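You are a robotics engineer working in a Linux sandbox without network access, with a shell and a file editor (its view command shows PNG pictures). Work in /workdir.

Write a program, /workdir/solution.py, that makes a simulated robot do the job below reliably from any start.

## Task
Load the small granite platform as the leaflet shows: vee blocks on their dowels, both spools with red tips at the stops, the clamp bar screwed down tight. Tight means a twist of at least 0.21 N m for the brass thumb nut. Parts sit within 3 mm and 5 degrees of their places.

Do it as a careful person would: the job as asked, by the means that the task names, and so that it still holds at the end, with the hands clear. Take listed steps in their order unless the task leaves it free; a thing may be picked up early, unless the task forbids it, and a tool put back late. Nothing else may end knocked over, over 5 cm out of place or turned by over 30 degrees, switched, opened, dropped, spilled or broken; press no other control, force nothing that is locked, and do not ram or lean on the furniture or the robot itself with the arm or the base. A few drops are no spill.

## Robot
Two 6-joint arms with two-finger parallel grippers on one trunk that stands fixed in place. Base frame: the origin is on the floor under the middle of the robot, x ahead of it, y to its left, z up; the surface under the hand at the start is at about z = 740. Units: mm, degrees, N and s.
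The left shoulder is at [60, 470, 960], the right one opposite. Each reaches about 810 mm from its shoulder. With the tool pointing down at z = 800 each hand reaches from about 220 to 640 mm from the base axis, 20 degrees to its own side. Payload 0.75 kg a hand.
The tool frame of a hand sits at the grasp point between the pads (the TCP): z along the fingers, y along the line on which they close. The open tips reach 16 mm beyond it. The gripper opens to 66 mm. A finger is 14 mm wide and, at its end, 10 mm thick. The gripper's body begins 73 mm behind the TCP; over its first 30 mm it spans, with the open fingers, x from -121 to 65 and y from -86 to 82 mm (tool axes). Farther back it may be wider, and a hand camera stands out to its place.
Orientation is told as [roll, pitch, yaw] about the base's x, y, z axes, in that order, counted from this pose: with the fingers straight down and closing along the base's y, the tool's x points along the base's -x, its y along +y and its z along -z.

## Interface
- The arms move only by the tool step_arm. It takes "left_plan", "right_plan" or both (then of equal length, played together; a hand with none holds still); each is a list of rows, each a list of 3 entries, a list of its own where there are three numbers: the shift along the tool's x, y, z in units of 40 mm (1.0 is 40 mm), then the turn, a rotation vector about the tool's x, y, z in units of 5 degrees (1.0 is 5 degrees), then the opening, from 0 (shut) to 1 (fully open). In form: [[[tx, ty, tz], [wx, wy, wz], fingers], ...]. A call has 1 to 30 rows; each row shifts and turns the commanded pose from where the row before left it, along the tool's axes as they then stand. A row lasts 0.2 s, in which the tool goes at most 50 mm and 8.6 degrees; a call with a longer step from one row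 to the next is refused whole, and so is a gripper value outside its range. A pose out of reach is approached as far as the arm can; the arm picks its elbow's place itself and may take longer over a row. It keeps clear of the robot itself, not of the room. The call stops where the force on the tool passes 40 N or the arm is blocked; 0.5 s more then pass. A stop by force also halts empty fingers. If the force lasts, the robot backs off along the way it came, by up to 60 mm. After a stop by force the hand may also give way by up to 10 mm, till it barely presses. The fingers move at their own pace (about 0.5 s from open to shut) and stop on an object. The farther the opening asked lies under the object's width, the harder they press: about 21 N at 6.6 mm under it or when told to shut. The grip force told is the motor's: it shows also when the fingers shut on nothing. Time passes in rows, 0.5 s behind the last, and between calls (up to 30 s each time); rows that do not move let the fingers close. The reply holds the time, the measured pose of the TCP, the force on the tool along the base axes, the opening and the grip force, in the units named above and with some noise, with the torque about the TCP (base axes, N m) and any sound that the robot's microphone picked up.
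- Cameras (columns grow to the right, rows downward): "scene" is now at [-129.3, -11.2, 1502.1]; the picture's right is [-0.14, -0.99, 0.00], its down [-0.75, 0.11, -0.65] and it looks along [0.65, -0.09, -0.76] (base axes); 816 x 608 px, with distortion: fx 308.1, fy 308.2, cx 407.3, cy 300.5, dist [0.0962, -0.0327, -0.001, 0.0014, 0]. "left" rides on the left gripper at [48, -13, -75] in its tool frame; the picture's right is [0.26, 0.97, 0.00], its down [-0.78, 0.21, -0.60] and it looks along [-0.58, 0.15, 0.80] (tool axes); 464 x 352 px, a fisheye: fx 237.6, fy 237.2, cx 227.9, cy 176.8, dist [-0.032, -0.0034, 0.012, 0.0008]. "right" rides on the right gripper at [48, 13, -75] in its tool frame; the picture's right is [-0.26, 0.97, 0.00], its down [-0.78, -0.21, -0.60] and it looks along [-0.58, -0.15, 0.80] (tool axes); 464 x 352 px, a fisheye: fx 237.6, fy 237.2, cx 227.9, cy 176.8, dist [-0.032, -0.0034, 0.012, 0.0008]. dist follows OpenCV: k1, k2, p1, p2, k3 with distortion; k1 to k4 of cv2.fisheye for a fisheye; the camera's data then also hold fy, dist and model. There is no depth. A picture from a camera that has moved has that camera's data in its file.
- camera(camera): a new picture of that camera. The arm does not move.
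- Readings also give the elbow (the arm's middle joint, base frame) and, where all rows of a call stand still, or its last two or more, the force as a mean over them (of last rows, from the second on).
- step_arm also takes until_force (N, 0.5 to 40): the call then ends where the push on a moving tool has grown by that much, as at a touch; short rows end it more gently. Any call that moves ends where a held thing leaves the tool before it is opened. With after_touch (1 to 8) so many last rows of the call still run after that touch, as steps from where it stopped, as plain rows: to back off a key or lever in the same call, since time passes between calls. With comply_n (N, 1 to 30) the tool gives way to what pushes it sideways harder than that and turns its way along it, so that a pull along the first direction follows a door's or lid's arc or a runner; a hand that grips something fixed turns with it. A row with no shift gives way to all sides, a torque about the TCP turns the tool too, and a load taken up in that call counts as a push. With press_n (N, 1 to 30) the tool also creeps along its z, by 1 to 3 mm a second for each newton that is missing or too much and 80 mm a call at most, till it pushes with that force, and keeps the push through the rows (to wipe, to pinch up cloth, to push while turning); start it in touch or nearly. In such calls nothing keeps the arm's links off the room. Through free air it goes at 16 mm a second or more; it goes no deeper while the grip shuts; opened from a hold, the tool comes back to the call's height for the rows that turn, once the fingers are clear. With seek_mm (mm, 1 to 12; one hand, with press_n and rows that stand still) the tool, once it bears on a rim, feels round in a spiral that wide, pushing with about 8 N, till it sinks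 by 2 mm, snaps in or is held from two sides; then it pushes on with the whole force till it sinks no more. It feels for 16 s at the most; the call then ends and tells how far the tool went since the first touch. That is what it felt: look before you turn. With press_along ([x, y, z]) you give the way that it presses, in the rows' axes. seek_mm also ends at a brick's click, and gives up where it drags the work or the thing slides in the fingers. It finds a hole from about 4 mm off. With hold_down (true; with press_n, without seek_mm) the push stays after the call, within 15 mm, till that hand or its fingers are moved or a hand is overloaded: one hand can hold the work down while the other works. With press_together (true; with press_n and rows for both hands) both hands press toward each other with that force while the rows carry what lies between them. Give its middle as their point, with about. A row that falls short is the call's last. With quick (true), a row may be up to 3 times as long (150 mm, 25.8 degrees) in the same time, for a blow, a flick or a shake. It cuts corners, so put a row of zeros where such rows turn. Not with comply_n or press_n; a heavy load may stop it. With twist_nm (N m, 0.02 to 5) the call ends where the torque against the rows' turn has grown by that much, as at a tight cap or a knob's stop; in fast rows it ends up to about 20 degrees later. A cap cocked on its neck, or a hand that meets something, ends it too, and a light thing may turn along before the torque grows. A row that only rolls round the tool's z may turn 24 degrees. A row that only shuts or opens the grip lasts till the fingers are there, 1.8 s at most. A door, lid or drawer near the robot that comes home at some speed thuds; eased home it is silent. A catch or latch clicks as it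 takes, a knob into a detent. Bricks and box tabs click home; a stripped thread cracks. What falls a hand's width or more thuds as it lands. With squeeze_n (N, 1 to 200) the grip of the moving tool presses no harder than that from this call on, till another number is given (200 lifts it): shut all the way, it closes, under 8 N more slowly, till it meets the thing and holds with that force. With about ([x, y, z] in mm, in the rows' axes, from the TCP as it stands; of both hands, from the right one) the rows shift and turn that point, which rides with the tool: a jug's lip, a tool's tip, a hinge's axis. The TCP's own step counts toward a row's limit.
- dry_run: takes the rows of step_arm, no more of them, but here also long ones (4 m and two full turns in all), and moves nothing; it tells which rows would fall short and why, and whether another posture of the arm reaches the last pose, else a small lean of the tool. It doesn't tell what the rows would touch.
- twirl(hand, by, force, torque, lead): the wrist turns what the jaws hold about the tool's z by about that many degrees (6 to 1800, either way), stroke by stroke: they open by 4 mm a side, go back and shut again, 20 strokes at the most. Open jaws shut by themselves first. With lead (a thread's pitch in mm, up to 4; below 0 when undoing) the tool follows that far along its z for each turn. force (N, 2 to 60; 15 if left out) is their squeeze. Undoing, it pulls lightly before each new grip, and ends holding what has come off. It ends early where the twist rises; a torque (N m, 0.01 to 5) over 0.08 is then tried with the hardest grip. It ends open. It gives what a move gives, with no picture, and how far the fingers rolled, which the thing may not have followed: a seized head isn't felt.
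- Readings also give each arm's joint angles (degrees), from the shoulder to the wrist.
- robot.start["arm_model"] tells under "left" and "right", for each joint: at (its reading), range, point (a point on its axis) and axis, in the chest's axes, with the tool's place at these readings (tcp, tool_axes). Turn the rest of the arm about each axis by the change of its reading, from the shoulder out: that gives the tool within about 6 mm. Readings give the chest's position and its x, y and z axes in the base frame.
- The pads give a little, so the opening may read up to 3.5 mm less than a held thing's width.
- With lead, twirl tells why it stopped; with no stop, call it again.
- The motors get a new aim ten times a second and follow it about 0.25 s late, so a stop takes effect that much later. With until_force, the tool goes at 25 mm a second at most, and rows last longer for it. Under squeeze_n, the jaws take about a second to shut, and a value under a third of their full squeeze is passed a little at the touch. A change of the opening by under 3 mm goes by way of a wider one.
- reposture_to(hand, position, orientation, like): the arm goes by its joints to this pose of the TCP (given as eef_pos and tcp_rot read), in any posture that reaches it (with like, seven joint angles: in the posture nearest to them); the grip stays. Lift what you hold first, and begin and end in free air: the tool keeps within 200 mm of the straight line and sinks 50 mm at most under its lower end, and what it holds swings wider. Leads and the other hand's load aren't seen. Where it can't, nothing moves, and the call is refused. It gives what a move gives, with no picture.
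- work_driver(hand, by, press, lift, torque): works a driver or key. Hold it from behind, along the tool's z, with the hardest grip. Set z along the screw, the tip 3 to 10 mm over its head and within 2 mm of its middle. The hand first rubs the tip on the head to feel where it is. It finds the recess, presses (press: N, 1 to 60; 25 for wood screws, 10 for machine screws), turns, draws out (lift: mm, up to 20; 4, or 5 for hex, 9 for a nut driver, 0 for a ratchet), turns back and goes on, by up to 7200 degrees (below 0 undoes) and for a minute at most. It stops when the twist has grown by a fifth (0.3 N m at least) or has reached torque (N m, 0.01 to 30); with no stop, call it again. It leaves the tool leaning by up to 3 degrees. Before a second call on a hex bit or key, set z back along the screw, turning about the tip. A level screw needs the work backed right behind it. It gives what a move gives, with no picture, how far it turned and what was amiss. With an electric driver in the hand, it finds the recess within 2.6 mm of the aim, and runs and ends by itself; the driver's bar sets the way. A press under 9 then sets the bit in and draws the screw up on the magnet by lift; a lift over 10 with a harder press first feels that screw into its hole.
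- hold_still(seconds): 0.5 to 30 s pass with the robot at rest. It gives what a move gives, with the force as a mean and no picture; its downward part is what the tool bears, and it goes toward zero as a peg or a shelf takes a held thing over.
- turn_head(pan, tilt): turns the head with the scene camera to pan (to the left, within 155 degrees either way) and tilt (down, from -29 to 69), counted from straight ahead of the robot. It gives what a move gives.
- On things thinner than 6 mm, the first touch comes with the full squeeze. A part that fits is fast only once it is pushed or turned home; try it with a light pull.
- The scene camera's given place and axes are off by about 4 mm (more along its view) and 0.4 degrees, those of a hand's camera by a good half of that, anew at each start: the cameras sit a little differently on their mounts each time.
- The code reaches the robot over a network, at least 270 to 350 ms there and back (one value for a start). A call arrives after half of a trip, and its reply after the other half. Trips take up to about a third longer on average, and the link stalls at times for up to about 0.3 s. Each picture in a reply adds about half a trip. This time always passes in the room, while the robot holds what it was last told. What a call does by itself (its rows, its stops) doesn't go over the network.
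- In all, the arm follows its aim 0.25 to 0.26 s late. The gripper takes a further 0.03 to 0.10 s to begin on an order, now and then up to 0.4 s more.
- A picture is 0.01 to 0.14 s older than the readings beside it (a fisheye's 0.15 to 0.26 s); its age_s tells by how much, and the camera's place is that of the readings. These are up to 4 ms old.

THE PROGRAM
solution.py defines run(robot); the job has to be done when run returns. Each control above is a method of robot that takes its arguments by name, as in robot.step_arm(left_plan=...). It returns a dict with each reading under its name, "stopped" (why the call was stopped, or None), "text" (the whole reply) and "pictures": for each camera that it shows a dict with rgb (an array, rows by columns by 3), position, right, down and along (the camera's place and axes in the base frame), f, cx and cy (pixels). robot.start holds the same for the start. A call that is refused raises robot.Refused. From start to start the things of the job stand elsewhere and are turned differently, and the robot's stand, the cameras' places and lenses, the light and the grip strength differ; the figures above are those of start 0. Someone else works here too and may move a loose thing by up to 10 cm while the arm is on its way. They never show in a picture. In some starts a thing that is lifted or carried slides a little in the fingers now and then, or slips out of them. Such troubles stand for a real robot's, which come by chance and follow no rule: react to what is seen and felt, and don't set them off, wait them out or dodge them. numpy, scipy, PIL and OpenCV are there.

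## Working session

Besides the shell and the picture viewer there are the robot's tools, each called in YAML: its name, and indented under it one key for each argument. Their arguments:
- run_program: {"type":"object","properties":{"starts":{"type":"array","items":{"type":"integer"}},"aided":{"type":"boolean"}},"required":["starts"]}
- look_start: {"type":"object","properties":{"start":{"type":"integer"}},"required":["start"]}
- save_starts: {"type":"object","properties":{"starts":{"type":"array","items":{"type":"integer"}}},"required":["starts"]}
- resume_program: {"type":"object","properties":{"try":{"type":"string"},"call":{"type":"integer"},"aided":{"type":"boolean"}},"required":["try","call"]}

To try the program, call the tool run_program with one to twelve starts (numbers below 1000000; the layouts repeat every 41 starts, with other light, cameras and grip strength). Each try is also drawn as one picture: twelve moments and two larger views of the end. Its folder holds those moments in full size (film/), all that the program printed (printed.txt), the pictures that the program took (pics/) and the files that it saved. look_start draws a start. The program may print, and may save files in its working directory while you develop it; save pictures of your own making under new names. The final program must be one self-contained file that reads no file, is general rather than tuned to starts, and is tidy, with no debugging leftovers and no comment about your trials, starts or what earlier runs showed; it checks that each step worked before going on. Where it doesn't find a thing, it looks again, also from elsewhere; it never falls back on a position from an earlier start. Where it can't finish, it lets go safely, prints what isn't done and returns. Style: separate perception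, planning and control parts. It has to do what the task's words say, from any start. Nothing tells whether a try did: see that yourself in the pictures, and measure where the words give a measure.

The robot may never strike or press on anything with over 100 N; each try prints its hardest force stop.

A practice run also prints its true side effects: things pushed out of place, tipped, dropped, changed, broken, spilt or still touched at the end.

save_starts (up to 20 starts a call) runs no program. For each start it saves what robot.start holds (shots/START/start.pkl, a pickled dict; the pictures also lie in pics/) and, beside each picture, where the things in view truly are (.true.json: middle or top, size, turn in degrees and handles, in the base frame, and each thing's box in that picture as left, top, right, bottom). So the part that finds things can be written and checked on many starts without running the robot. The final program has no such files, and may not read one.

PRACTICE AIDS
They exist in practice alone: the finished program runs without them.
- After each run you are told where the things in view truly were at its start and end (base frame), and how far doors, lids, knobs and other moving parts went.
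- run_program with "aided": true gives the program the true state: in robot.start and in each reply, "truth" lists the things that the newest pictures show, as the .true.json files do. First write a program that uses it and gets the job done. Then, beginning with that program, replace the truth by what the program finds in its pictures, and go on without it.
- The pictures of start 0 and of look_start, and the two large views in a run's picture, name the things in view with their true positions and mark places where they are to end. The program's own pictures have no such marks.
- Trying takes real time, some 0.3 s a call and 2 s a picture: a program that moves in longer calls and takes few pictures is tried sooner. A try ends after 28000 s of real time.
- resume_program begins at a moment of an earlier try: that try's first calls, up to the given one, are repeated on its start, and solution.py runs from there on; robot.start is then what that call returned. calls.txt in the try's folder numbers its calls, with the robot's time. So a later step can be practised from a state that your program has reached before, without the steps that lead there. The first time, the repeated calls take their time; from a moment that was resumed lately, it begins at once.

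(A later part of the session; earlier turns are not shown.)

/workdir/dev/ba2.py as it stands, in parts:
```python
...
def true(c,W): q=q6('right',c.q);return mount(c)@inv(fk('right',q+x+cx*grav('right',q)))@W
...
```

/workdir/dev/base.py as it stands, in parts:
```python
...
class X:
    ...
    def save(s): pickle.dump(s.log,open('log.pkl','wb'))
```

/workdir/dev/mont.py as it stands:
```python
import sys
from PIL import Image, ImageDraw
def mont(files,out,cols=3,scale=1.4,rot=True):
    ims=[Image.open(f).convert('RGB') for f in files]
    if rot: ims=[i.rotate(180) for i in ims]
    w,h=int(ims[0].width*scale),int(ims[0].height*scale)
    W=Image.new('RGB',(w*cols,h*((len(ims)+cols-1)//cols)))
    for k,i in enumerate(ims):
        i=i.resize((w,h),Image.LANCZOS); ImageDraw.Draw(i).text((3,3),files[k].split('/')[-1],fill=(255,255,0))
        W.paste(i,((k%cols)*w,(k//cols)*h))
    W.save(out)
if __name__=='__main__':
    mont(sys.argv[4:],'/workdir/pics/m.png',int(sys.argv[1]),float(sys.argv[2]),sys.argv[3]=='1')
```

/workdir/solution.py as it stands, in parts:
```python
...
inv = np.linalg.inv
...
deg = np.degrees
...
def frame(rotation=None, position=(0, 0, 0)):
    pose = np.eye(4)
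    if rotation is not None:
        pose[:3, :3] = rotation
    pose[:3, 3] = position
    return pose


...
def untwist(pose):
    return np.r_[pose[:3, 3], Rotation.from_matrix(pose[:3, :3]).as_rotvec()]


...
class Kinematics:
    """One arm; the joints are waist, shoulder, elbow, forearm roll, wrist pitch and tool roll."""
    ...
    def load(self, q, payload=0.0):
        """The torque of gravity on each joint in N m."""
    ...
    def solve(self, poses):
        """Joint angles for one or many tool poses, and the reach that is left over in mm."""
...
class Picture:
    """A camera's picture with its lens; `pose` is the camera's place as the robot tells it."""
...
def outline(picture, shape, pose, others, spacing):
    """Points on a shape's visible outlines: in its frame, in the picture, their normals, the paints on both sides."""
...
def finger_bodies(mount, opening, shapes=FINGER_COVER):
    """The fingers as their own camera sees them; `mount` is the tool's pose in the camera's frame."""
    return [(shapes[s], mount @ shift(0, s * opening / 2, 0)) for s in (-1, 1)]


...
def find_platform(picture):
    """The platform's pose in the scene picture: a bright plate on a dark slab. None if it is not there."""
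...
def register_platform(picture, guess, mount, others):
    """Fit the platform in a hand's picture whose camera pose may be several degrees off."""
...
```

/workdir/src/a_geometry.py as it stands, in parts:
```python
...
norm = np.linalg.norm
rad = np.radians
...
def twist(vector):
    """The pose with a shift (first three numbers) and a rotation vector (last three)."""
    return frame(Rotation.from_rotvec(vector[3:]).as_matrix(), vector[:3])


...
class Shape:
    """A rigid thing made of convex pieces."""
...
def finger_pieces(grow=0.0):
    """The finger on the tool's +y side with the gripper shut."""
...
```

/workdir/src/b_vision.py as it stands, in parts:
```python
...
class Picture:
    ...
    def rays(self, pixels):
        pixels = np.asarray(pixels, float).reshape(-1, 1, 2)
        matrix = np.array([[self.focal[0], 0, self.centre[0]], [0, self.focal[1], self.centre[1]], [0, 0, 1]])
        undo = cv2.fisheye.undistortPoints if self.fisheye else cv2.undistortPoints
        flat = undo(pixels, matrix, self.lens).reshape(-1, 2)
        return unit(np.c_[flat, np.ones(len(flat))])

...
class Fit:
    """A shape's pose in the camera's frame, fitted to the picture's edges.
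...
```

```bash
cd /workdir
cat > dev/guard.py <<'E'


import os as _os, sys as _sys, threading as _threading, time as _time, traceback as _traceback
_plain_run = run


def run(robot):
    def _bite():
        print('WATCHDOG', flush=True)
        for f in _sys._current_frames().values():
            print(''.join(_traceback.format_stack(f)[-6:]), flush=True)
        _os._exit(3)
    dog = _threading.Timer(globals().get('LIMIT', 900), _bite)
    dog.daemon = True
    dog.start()
    t0 = _time.time()
    try:
        _plain_run(robot)
    finally:
        dog.cancel()
        print('real', round(_time.time() - t0), 'cpu', round(_time.process_time()), flush=True)
E
cat > dev/build.sh <<'E'
#!/bin/bash
# build.sh [extra files...]: concatenates src/*.py, extras and the watchdog into solution.py
cd /workdir; cat src/*.py "$@" dev/guard.py > solution.py; python3 -m py_compile solution.py && echo built $(wc -l < solution.py) lines
E
cat > dev/lib.py <<'E'
import glob,json,pickle,time,sys,os
from PIL import Image
exec(''.join(open(f).read() for f in sorted(glob.glob('/workdir/src/*.py'))))
np.set_printoptions(precision=2,suppress=True,linewidth=220)
def loadpic(f):
    d=json.load(open(f[:-4]+'.json'));d['rgb']=np.array(Image.open(f).convert('RGB'));return Picture(d)
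def draw(pic,bodies,scale=2,rot=True,img=None):
    im=cv2.resize(np.ascontiguousarray(pic.rgb),None,fx=scale,fy=scale,interpolation=cv2.INTER_CUBIC)
    for i,(sh,pose) in enumerate(bodies):
        pts,px,nr,a,b=outline(pic,sh,pose,bodies[:i]+bodies[i+1:],2.5)
        for p in px: cv2.circle(im,tuple(np.round((p+.5)*scale-.5).astype(int).tolist()),0 if scale<3 else 1,[(255,0,255),(0,255,0),(255,255,0),(0,255,255)][i%4],-1)
    return im[::-1,::-1].copy() if rot else im
def sheet(ims,cols,out='/workdir/pics/m.png'):
    h=max(i.shape[0] for i in ims);w=max(i.shape[1] for i in ims)
    W=np.zeros((h*((len(ims)+cols-1)//cols),w*cols,3),np.uint8)
    for k,i in enumerate(ims): W[(k//cols)*h:(k//cols)*h+i.shape[0],(k%cols)*w:(k%cols)*w+i.shape[1]]=i
    Image.fromarray(W).save(out)
E
cat > dev/t3.py <<'E'
exec(open('dev/lib.py').read())
out={}
for s in (18,6):
    d=f'runs/008_start{s}/pics/';st=pickle.load(open(f'shots/{s}/start.pkl','rb'))
    tool=frame(Rotation.from_euler('xyz',st['left_tcp_rot'],degrees=True).as_matrix()*[-1,1,-1],st['left_eef_pos'])
    M=inv(Picture(st['pictures']['left']).pose)@tool
    print('cam in tool',inv(M)[:3,3])
    W=find_platform(loadpic(d+'004_scene.png'));K=Kinematics('left');obs=[]
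    for f in sorted(glob.glob(d+'*_left.png')):
        p=loadpic(f);t=time.time();tool=p.pose@M
        fit=register_platform(p,inv(p.pose)@W,M,finger_bodies(M,66));e=untwist(inv(tool)@W@inv(fit.pose)@M)
        q=K.solve(tool)[0]
        print(f[-12:],deg(q).round(0),round(fit.share,2),fit.count,e[:3].round(1),deg(e[3:]).round(1),fit.doubt[:3].round(2),round(time.time()-t,1))
        obs.append((q,W@inv(fit.pose)@M,fit.weight,fit.share))
    out[s]=obs
pickle.dump(out,open('dev/obs.pkl','wb'))
E
timeout 300 python3 dev/t3.py
```

```text
cam in tool [ 47.62 -13.25 -74.99]
000_left.png [-50.   8.  81.   0.  91. -50.] 0.99 202 [-2.5 -1.9  3.8] [-0.7 -1.4  2.1] [0.93 0.9  0.95] 1.1
019_left.png [-51.  44.  45.   0.  60. -76.] 0.97 317 [ 5.6 -0.7  4.9] [ 0.3 -1.   3. ] [0.31 0.22 0.22] 1.1
021_left.png [-37. -15. 134. -16.  33.  41.] 0.9 243 [ 0.3 -0.2  4.6] [-0.9  0.3  3.5] [0.53 0.7  0.65] 0.9
024_left.png [-42.  32.  63.   4.  73.  10.] 0.93 287 [-1.7 -2.4  5. ] [-1.9 -0.5  2.7] [0.36 0.33 0.23] 0.9
026_left.png [-63.  23.  84.  11.  66. -70.] 0.94 280 [ 0.5 -4.9  1.3] [ 0.1 -0.8  2.8] [0.43 0.52 0.4 ] 1.0
041_left.png [-43.  22.  86.   4.  41.  56.] 0.97 389 [-3.8 -1.5  4.6] [-1.4  0.2  3.4] [0.15 0.22 0.17] 1.1
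043_left.png [ -8. -19. 126. -13.  62.  72.] 0.96 220 [1.9 3.1 4.2] [-1.2  1.7  2.9] [0.71 1.03 1.17] 0.9
046_left.png [-47.  30.  75.  10.  61. -28.] 0.95 419 [-0.5 -4.5  4.2] [-0.9 -1.2  3. ] [0.18 0.14 0.15] 1.0
048_left.png [-56.  16.  90.  -5.  59.  -0.] 0.97 386 [-2.4 -0.3  3.8] [-1.1 -0.2  2.9] [0.41 0.37 0.35] 1.0
062_left.png [-45.   9. 103.   6.  37. -30.] 0.97 412 [ 1.3 -4.2  4.7] [-0.2 -0.7  3.5] [0.35 0.27 0.25] 1.0
065_left.png [-61.   3. 114.  40.  45.  12.] 0.96 409 [-7.3  0.6  1.9] [-1.5 -1.2  2.7] [0.29 0.4  0.34] 1.0
067_left.png [-38.  33.  74. -24.  50. -28.] 0.95 381 [3.  0.4 7.4] [-0.8 -0.5  3.3] [0.22 0.18 0.1 ] 1.0
cam in tool [ 47.17 -13.26 -75.25]
000_left.png [-49.   1.  78.   0. 102. -49.] 0.98 135 [-14.4   2.6   0.3] [-1.2  1.1 -0.6] [1.97 1.95 1.9 ] 1.0
018_left.png [-51.  44.  46.   1.  60. -77.] 0.95 320 [-12.4   5.6  10.7] [-0.4 -0.  -0. ] [0.3  0.23 0.21] 1.0
021_left.png [-11.  19.  82. -10.  74. 114.] 0.96 264 [7.2 4.  6.5] [ 0.5  0.5 -0.2] [0.54 0.72 0.87] 1.0
023_left.png [-47.  20.  89.  -5.  43.  23.] 0.97 444 [ 3.9 10.  10.3] [-0.2  0.3 -0.1] [0.23 0.21 0.15] 0.8
026_left.png [-25.  23.  74.  -5.  70.  72.] 0.96 342 [5.7 6.5 9.4] [ 0.1  0.4 -0.2] [0.3  0.41 0.48] 0.9
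040_left.png [-42.  31.  62.   4.  72.   9.] 0.92 310 [-0.   9.8 11.6] [-0.4  0.1 -0.1] [0.43 0.33 0.21] 0.9
042_left.png [-63.  22.  85.  11.  65. -70.] 0.94 279 [-12.4   6.5   9.1] [-0.6  0.8 -0.3] [0.46 0.55 0.43] 0.8
045_left.png [-49.  51.  37.  15.  81.  14.] 0.95 348 [ 1.1  8.9 13.2] [-0.2  0.4 -0.2] [0.15 0.19 0.12] 0.9
047_left.png [-19.  -4. 124. -21.  31.  98.] 0.94 265 [7.2 4.4 8.1] [ 0.5  0.5 -0.1] [0.4  0.57 0.65] 1.1
061_left.png [ -58.   30.   76.   26.   50. -135.] 0.87 355 [-11.2  -0.8  13.4] [-0.3 -0.7 -0.1] [0.33 0.29 0.22] 1.0
064_left.png [ -7. -18. 125. -13.  63.  73.] 0.95 220 [2.7 9.7 8. ] [ 0.2  0.4 -0.2] [0.73 1.06 1.17] 1.0
066_left.png [-47.  29.  76.  10.  60. -28.] 0.89 376 [-5.5  9.7 12.1] [-0.3  0.4 -0.1] [0.2  0.15 0.15] 1.1
069_left.png [-56.  15.  90.  -5.  59.  -0.] 0.98 387 [-2.6 13.   7.3] [ 0.2  0.9 -0.4] [0.44 0.4  0.36] 1.0
083_left.png [-45.   9. 103.   5.  37. -30.] 0.97 413 [-5.3 10.9 11.3] [-0.3  0.4 -0.1] [0.36 0.28 0.25] 1.1
085_left.png [-61.   3. 114.  40.  44.  12.] 0.95 408 [ 7.   4.5 14. ] [ 0.3  0.3 -0.1] [0.28 0.4  0.33] 1.0
088_left.png [-38.  33.  73. -24.  50. -28.] 0.95 414 [-10.    9.2   8. ] [-0.2  0.1 -0. ] [0.2  0.17 0.1 ] 1.1
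```

```bash
cd /workdir; cat > dev/t4.py <<'E'
exec(open('dev/lib.py').read())
from scipy.optimize import least_squares
O=pickle.load(open('dev/obs.pkl','rb'));K=Kinematics('left')
def model(p,q):
    tau=K.load(q)
    return twist(np.r_[p[12:15],rad(p[15:17]),0])@K.pose(q+rad(p[:6]+p[6:12]*tau+p[23:29]*np.tanh(tau/0.15)+p[29:35]*(q-q0)))@twist(np.r_[p[17:20],rad(p[20:23])])
for name,sig in dict(off=[2]*6+[1e-3]*6+[5,5,3,.01,.01]+[2.5]*3+[.4]*3+[1e-3]*12,
    grav=[2]*6+[1e-3,.15,.3,.7,.7,.7]+[5,5,3,.01,.01]+[2.5]*3+[.4]*3+[1e-3]*12,
    back=[2]*6+[1e-3,.15,.3,.7,.7,.7]+[5,5,3,.01,.01]+[2.5]*3+[.4]*3+[1e-3,.3,.3,.3,.3,.3]+[1e-3]*6,
    gain=[2]*6+[1e-3,.15,.3,.7,.7,.7]+[5,5,3,.01,.01]+[2.5]*3+[.4]*3+[1e-3,.3,.3,.3,.3,.3]+[.5]*6).items():
  sig=np.array(sig)
  for s,obs in O.items():
    q0=np.mean([o[0] for o in obs],0)
    Ls=[np.linalg.cholesky(inv(inv(o[2])+np.diag(np.r_[.7,.7,.7,rad([.2]*3)]**2))).T for o in obs]
    def fit(idx): return least_squares(lambda p:np.r_[np.concatenate([Ls[i]@untwist(inv(model(p,obs[i][0]))@obs[i][1]) for i in idx]),p/sig],np.zeros(len(sig)),method='lm').x
    n=len(obs);p=fit(range(n))
    E=[]
    for i in range(1,n,2):
        pp=fit([j for j in range(n) if j!=i]);e=untwist(inv(model(pp,obs[i][0]))@obs[i][1]);E.append([norm(e[:3]),deg(norm(e[3:]))])
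    print(name,s,np.array(E).T.round(1).tolist());print('   ',p)
E
timeout 500 python3 dev/t4.py
```

```text
off 18 [[0.4, 1.2, 1.3, 0.4, 0.7, 0.8], [0.1, 0.3, 0.3, 0.1, 0.1, 0.2]]
    [-0.97  0.32 -0.42  1.77 -0.63  1.11  0.    0.    0.    0.    0.   -0.    0.3   0.83 -4.75 -0.    0.    0.71  0.55 -0.34 -0.13  0.27  0.04  0.    0.   -0.    0.   -0.   -0.   -0.    0.   -0.   -0.    0.   -0.  ]
off 6 [[0.5, 1.4, 1.7, 0.9, 0.9, 0.6, 1.0, 0.8], [0.2, 0.3, 0.5, 0.3, 0.4, 0.1, 0.1, 0.3]]
    [ 0.15  0.29 -0.05  0.12  0.21 -0.08  0.    0.    0.    0.   -0.   -0.    8.39  4.74 -3.57  0.    0.   -1.87  0.41  3.61 -0.02  0.04 -0.    0.    0.   -0.    0.    0.   -0.   -0.    0.    0.   -0.   -0.    0.  ]
grav 18 [[0.2, 1.2, 1.1, 0.5, 0.7, 0.8], [0.2, 0.3, 0.4, 0.1, 0.1, 0.2]]
    [-0.97  0.13 -1.14  1.78 -0.67  1.11  0.    0.01  0.23  0.5   0.07 -0.62  0.73  0.42 -4.32 -0.    0.    0.53  0.52  0.18 -0.13  0.21  0.04  0.    0.   -0.    0.   -0.   -0.   -0.   -0.    0.   -0.    0.   -0.  ]
grav 6 [[0.1, 1.5, 1.7, 0.7, 0.9, 0.5, 1.3, 0.7], [0.2, 0.2, 0.5, 0.4, 0.4, 0.1, 0.1, 0.3]]
    [ 0.13 -0.16 -0.14  0.14  0.29 -0.11  0.    0.03  0.07  0.16 -0.21 -0.21  9.34  4.19 -4.49  0.    0.   -1.75  0.32  3.25 -0.    0.04 -0.    0.   -0.   -0.    0.    0.   -0.   -0.   -0.    0.   -0.   -0.    0.  ]
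back 18 [[0.2, 1.2, 1.1, 0.5, 0.7, 0.7], [0.2, 0.3, 0.4, 0.1, 0.1, 0.2]]
    [-0.97  0.13 -1.12  1.79 -0.61  1.1   0.    0.01  0.24  0.34  0.14 -0.23  0.74  0.38 -3.96 -0.    0.    0.53  0.52  0.28 -0.12  0.2   0.04  0.    0.   -0.03  0.05 -0.13 -0.23 -0.   -0.    0.   -0.    0.   -0.  ]
back 6 [[0.1, 1.5, 1.6, 0.7, 0.9, 0.5, 1.3, 0.7], [0.2, 0.2, 0.6, 0.4, 0.4, 0.1, 0.1, 0.3]]
    [ 0.13 -0.16 -0.15  0.14  0.23 -0.11  0.    0.03  0.08  0.16 -0.3  -0.07  9.32  4.17 -4.39  0.    0.   -1.78  0.33  3.31  0.    0.03 -0.    0.   -0.   -0.    0.01  0.09 -0.07 -0.   -0.    0.   -0.   -0.    0.  ]
gain 18 [[0.3, 1.2, 1.3, 0.4, 0.7, 0.6], [0.1, 0.3, 0.4, 0.1, 0.1, 0.3]]
    [-0.98  0.25 -1.4   1.8  -0.68  1.09  0.    0.01  0.26  0.42  0.32 -0.13  0.21  1.04 -3.64 -0.    0.    0.49  0.53  0.23 -0.14  0.19  0.04  0.    0.01 -0.03  0.08 -0.11 -0.13 -0.21 -0.03  0.12  0.02  0.16 -0.1 ]
gain 6 [[0.4, 1.4, 1.7, 0.6, 0.8, 0.3, 1.4, 0.5], [0.1, 0.2, 0.5, 0.2, 0.5, 0.1, 0.1, 0.3]]
    [ 0.09  0.19 -1.14  0.14  0.26 -0.14  0.    0.06  0.18  0.21 -0.25  0.04  7.59  6.1  -2.92  0.    0.   -1.73  0.25  3.15 -0.04  0.07 -0.01  0.    0.   -0.03 -0.    0.02  0.04 -0.44 -0.06  0.39 -0.1   0.2  -0.11]
```

```bash
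cd /workdir; cat > dev/t5.py <<'E'
exec(open('dev/lib.py').read())
ims=[]
def pair(o): return Shape([(c*[1,s,1]+[0,s*o/2,0],'finger') for s in(-1,1) for c in finger_pieces()])
R=[]
for s in range(20):
    st=pickle.load(open(f'shots/{s}/start.pkl','rb'))
    for h in('left','right'):
        tool=frame(Rotation.from_euler('xyz',st[h+'_tcp_rot'],degrees=True).as_matrix()*[-1,1,-1],st[h+'_eef_pos'])
        p=Picture(st['pictures'][h]);M=inv(p.pose)@tool;sh=pair(st[h+'_opening'])
        cam=inv(M)
        piv=frame(M[:3,:3])
        f=Fit(p,sh,M,[],piv,[2.5,2.5,2.5,.3,.3,.3],(20,14,8,5,3,2),4)
        R.append(np.r_[f.change[:3],deg(f.change[3:])]);print(s,h,round(f.share,2),f.count,R[-1],f.doubt[:3],cam[:3,3])
        if s in(18,6): ims.append(draw(p,[(sh,f.pose)]))
print(np.mean(R[::2],0),np.std(R[::2],0),np.mean(R[1::2],0),np.std(R[1::2],0))
sheet(ims,2)
E
timeout 300 python3 dev/t5.py
```

```text
0 left 0.67 135 [ 2.61 -0.57 -0.55 -0.18 -0.76  0.21] [0.09 0.21 0.14] [ 48.43 -12.26 -75.17]
0 right 0.66 133 [ 4.    1.02 -0.17  0.36 -0.41 -0.06] [0.09 0.19 0.14] [ 46.89  12.55 -73.97]
1 left 0.73 149 [ 0.55 -0.16  2.94  0.02 -0.69  0.27] [0.1  0.18 0.16] [ 47.93 -12.24 -75.18]
1 right 0.71 144 [-0.09  0.01  2.74  0.3  -0.51 -0.09] [0.1  0.18 0.16] [ 47.38  12.67 -74.44]
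2 left 0.68 138 [ 2.49 -1.11  1.43  0.11 -0.66  0.39] [0.11 0.2  0.16] [ 48.1  -13.33 -75.39]
2 right 0.73 149 [ 3.79 -0.23  1.85  0.08 -0.72 -0.28] [0.11 0.17 0.14] [ 47.62  12.96 -73.89]
3 left 0.83 166 [ 3.09 -0.08 -0.41 -0.18 -0.7  -0.07] [0.09 0.16 0.15] [ 48.13 -12.17 -75.04]
3 right 0.7 143 [ 3.12  1.97  2.9   0.06 -0.65 -0.08] [0.09 0.18 0.15] [ 47.34  12.62 -73.97]
4 left 0.71 144 [ 3.54  1.31 -1.65 -0.01 -0.73 -0.02] [0.09 0.17 0.12] [ 48.13 -12.03 -74.99]
4 right 0.59 121 [-0.46 -0.85  1.84 -0.22 -0.07  0.13] [0.11 0.26 0.15] [ 47.32  12.1  -73.82]
5 left 0.69 142 [ 3.04  0.07  1.26  0.05 -0.85  0.14] [0.1  0.17 0.16] [ 47.63 -12.36 -75.18]
5 right 0.7 142 [-0.62 -0.74  2.81  0.01 -0.75 -0.26] [0.1  0.19 0.17] [ 47.79  12.05 -74.46]
6 left 0.8 159 [ 3.13 -0.44 -2.89 -0.06 -0.73  0.33] [0.1  0.16 0.15] [ 47.17 -13.26 -75.25]
6 right 0.69 142 [ 1.1   1.97  5.5   0.02 -0.69  0.05] [0.1  0.18 0.17] [ 48.26  12.88 -74.21]
7 left 0.79 164 [ 6.66  0.06 -1.84  0.23 -0.33  0.34] [0.09 0.15 0.13] [ 47.57 -13.02 -75.2 ]
7 right 0.73 151 [ 1.87 -0.32  3.11  0.06 -0.71 -0.45] [0.1  0.17 0.14] [ 47.79  12.89 -74.51]
8 left 0.64 128 [ 1.82 -2.89  1.52 -0.03 -0.52  0.25] [0.1  0.2  0.17] [ 47.8  -13.1  -75.11]
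8 right 0.77 156 [ 3.09 -0.57  0.64  0.05 -0.68 -0.14] [0.1  0.16 0.15] [ 47.6   13.31 -74.51]
9 left 0.78 157 [-2.45  1.34  1.77  0.04 -0.79  0.26] [0.1  0.18 0.17] [ 47.09 -12.34 -75.37]
9 right 0.75 153 [ 2.78 -1.15  1.    0.16 -0.54  0.13] [0.09 0.17 0.14] [ 47.86  12.11 -73.98]
10 left 0.62 127 [ 3.01  2.91 -1.28  0.27 -0.19 -0.29] [0.12 0.24 0.18] [ 47.04 -12.39 -75.26]
10 right 0.7 141 [ 0.2  -0.08  1.43  0.05 -0.83  0.14] [0.12 0.22 0.18] [ 48.19  12.18 -73.82]
11 left 0.66 133 [ 0.33 -0.21  3.61  0.11 -0.71  0.27] [0.11 0.2  0.17] [ 47.23 -12.93 -75.11]
11 right 0.69 140 [ 0.19  1.11  2.74 -0.1  -0.8  -0.29] [0.1  0.2  0.14] [ 48.03  12.41 -74.32]
12 left 0.78 161 [ 1.11  2.07  0.21  0.17 -0.89  0.07] [0.1  0.17 0.16] [ 48.38 -12.24 -75.15]
12 right 0.59 120 [ 0.35 -1.6   3.55 -0.14  0.12  0.04] [0.13 0.25 0.22] [ 47.1   12.37 -74.33]
13 left 0.73 149 [ 0.62 -2.74  2.89  0.07 -0.8   0.2 ] [0.09 0.18 0.14] [ 48.12 -13.05 -74.88]
13 right 0.74 153 [ 1.76 -2.51  1.45  0.07 -0.48 -0.23] [0.09 0.17 0.14] [ 47.52  13.02 -74.11]
14 left 0.72 145 [ 1.9  -1.88 -1.54  0.03 -0.79  0.02] [0.09 0.19 0.14] [ 48.15 -13.03 -75.11]
14 right 0.58 120 [-0.54 -0.75  3.78 -0.19  0.14  0.14] [0.11 0.26 0.15] [ 47.22  12.95 -74.39]
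15 left 0.73 151 [ 2.12 -0.61  2.87  0.12 -0.63  0.09] [0.1  0.17 0.13] [ 47.13 -13.   -74.83]
15 right 0.82 166 [ 1.61 -0.32  0.94 -0.02 -0.58 -0.42] [0.09 0.17 0.12] [ 48.12  12.73 -74.  ]
16 left 0.55 113 [-1.06  0.08  2.56  0.02 -0.09 -0.29] [0.11 0.31 0.17] [ 48.03 -13.16 -75.08]
16 right 0.66 135 [ 0.6  -0.17  5.39  0.22 -0.79  0.16] [0.13 0.21 0.19] [ 47.5   13.17 -74.54]
17 left 0.66 136 [-1.66 -0.26  3.19  0.31 -0.65  0.17] [0.14 0.23 0.21] [ 47.6  -12.92 -75.39]
17 right 0.67 136 [ 0.92 -0.44  2.64  0.36 -0.7  -0.1 ] [0.1  0.2  0.17] [ 47.82  12.95 -74.18]
18 left 0.74 149 [ 0.59 -0.94  2.16  0.14 -1.08  0.08] [0.11 0.18 0.17] [ 47.62 -13.25 -74.99]
18 right 0.7 145 [ 1.43 -2.25  3.33  0.14 -0.68 -0.11] [0.09 0.18 0.14] [ 47.69  12.85 -74.57]
19 left 0.78 156 [-0.26 -0.02  0.02  0.15 -0.75  0.37] [0.1  0.18 0.16] [ 48.5  -12.73 -75.08]
19 right 0.62 125 [-0.99 -1.01  1.74  0.1  -0.28 -0.2 ] [0.13 0.28 0.19] [ 47.39  12.81 -74.01]
[ 1.56 -0.2   0.81  0.07 -0.67  0.14] [2.03 1.38 1.93 0.13 0.23 0.19] [ 1.21 -0.35  2.46  0.07 -0.53 -0.1 ] [1.48 1.15 1.42 0.16 0.29 0.18]
```

View /workdir/pics/m.png

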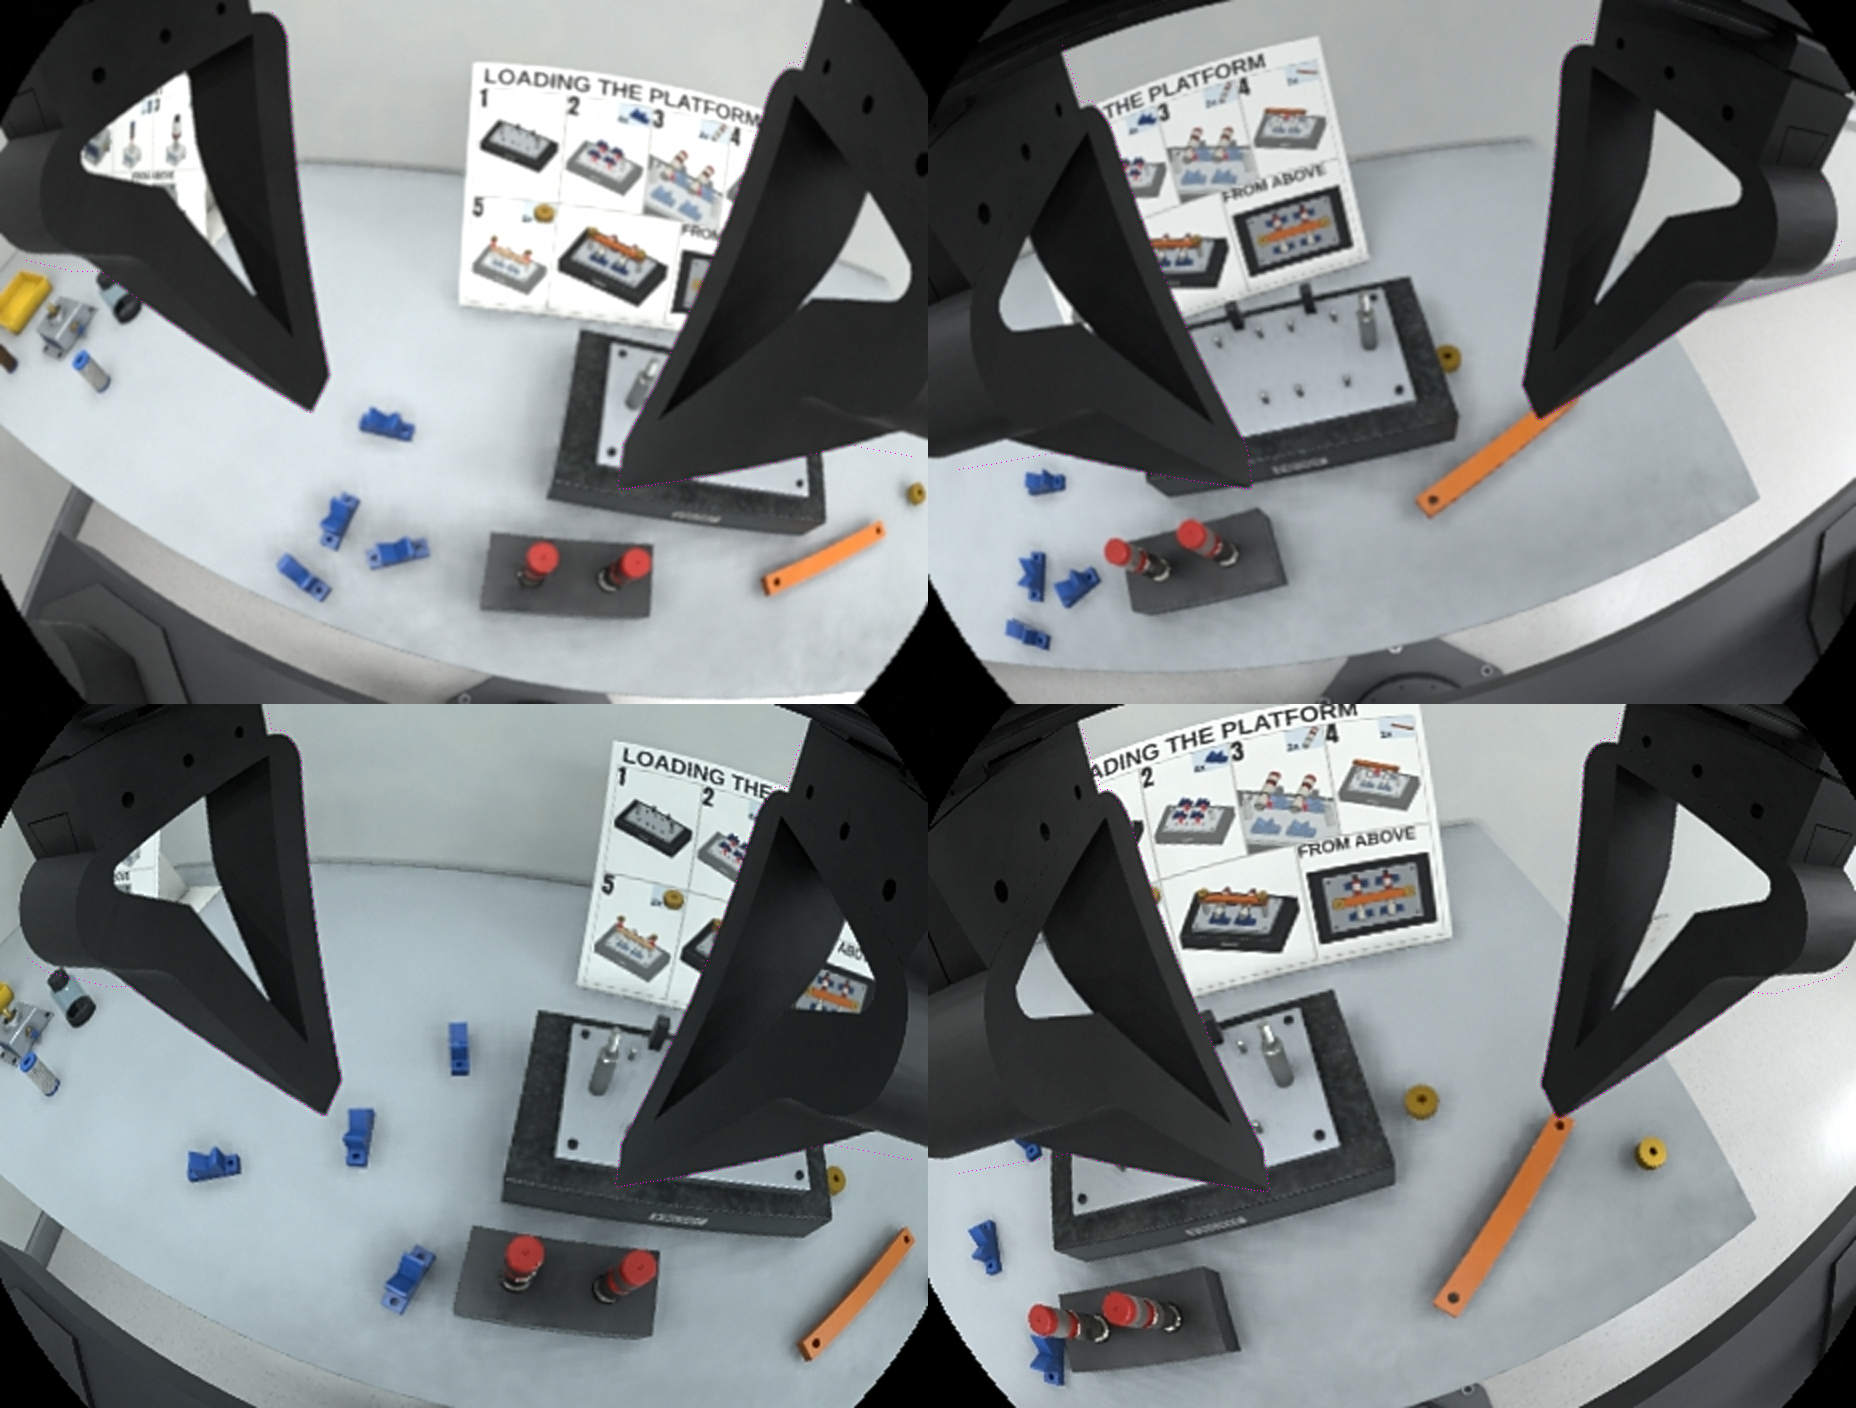

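```bash
cd /workdir; python3 - <<'E'
import json,glob
names={}
for s in range(20):
    for f in glob.glob(f'shots/{s}/pics/*.true.json'):
        for t in json.load(open(f))['things']:
            names.setdefault(t['name'],[]).append((s,t['centre'],t['size'],t['yaw']))
for n,v in names.items(): print(n,len(v),v[:6] if 'leaf' in n or 'sheet' in n or 'card' in n else v[:1])
E
grep -ril leaflet shots/*/pics/*.json runs/*/*.txt | head; python3 dev/mont.py 2 1.1 0 runs/008_start18/pics/004_scene.png runs/008_start6/pics/004_scene.png
```

```text
blue vee block 240 [(0, [349.0, 316.0, 755.0], [58.0, 18.0, 30.0], 57.0)]
red-tipped spool 120 [(0, [347.0, -19.0, 803.0], [22.0, 22.0, 100.0], -115.0)]
orange clamp bar 60 [(0, [418.0, -339.0, 747.0], [200.0, 22.0, 15.0], 81.0)]
brass thumb nut 120 [(0, [282.0, -447.0, 748.0], [30.0, 30.0, 17.0], 137.0)]
twin spool pallet 60 [(0, [332.0, -51.0, 757.0], [150.0, 70.0, 35.0], -115.0)]
leaflet 15 [(3, [713.0, 36.0, 873.0], [420.0, 193.0, 265.0], -95.0), (3, [713.0, 36.0, 873.0], [420.0, 193.0, 265.0], -95.0), (3, [713.0, 36.0, 873.0], [420.0, 193.0, 265.0], -95.0), (11, [704.0, -26.0, 873.0], [420.0, 193.0, 265.0], -93.0), (11, [704.0, -26.0, 873.0], [420.0, 193.0, 265.0], -93.0), (11, [704.0, -26.0, 873.0], [420.0, 193.0, 265.0], -93.0)]
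shots/11/pics/000_left.true.json
shots/11/pics/000_right.true.json
shots/11/pics/000_scene.true.json
shots/15/pics/000_left.true.json
shots/15/pics/000_right.true.json
shots/15/pics/000_scene.true.json
shots/17/pics/000_left.true.json
shots/17/pics/000_right.true.json
shots/17/pics/000_scene.true.json
shots/19/pics/000_left.true.json
```

View /workdir/pics/m.png

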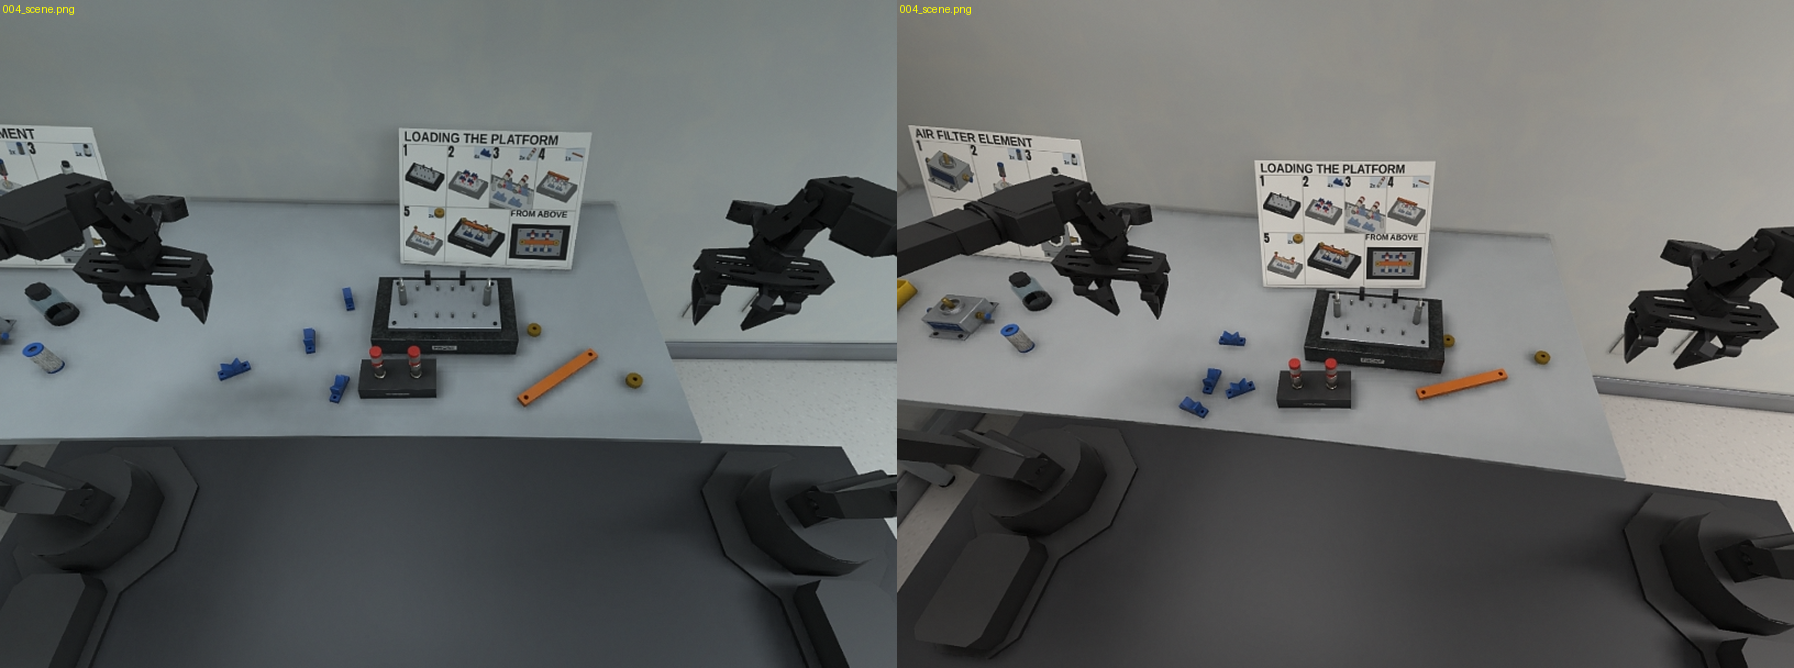

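```bash
cd /workdir; cat > /tmp/a.py <<'E'
exec(open('dev/lib.py').read())
for s,c in ((18,[(401,262),(571,268),(399,128),(591,133)]),(6,[(1263-897,287),(1423-897,288),(1255-897,161),(1436-897,162)])):
    p=loadpic(f'runs/008_start{s}/pics/004_scene.png');r=p.rays(np.array(c)/1.1)@p.pose[:3,:3].T
    print([ (p.pose[:3,3]+d*(z-p.pose[2,3])/d[2]).round() for d,z in zip(r,(745,745,1005,1005))])
for s in range(20):
    for t in json.load(open(f'shots/{s}/pics/000_scene.true.json'))['things']:
        if t['name']=='leaflet':print(s,t)
E
timeout 100 python3 /tmp/a.py
```

```text
[array([684., 119., 745.]), array([ 662., -299.,  745.]), array([ 827.,  110., 1005.]), array([ 801., -304., 1005.])]
[array([634., 320., 745.]), array([680., -98., 745.]), array([ 786.,  335., 1005.]), array([ 832.,  -89., 1005.])]
3 {'name': 'leaflet', 'centre': [713.0, 36.0, 873.0], 'size': [420.0, 193.0, 265.0], 'yaw': -95.0, 'tilt': 0, 'foot_top_z': [740.0, 1005.0], 'box': [190, 156, 369, 285]}
11 {'name': 'leaflet', 'centre': [704.0, -26.0, 873.0], 'size': [420.0, 193.0, 265.0], 'yaw': -93.0, 'tilt': 0, 'foot_top_z': [740.0, 1005.0], 'box': [279, 34, 481, 189]}
15 {'name': 'leaflet', 'centre': [694.0, -170.0, 873.0], 'size': [420.0, 193.0, 265.0], 'yaw': -91.0, 'tilt': 0, 'foot_top_z': [740.0, 1005.0], 'box': [319, 182, 478, 298]}
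17 {'name': 'leaflet', 'centre': [700.0, -80.0, 873.0], 'size': [420.0, 193.0, 265.0], 'yaw': -104.0, 'tilt': 0, 'foot_top_z': [740.0, 1005.0], 'box': [345, 125, 521, 274]}
19 {'name': 'leaflet', 'centre': [710.0, 56.0, 873.0], 'size': [420.0, 193.0, 265.0], 'yaw': -86.0, 'tilt': 0, 'foot_top_z': [740.0, 1005.0], 'box': [263, 176, 439, 312]}
```

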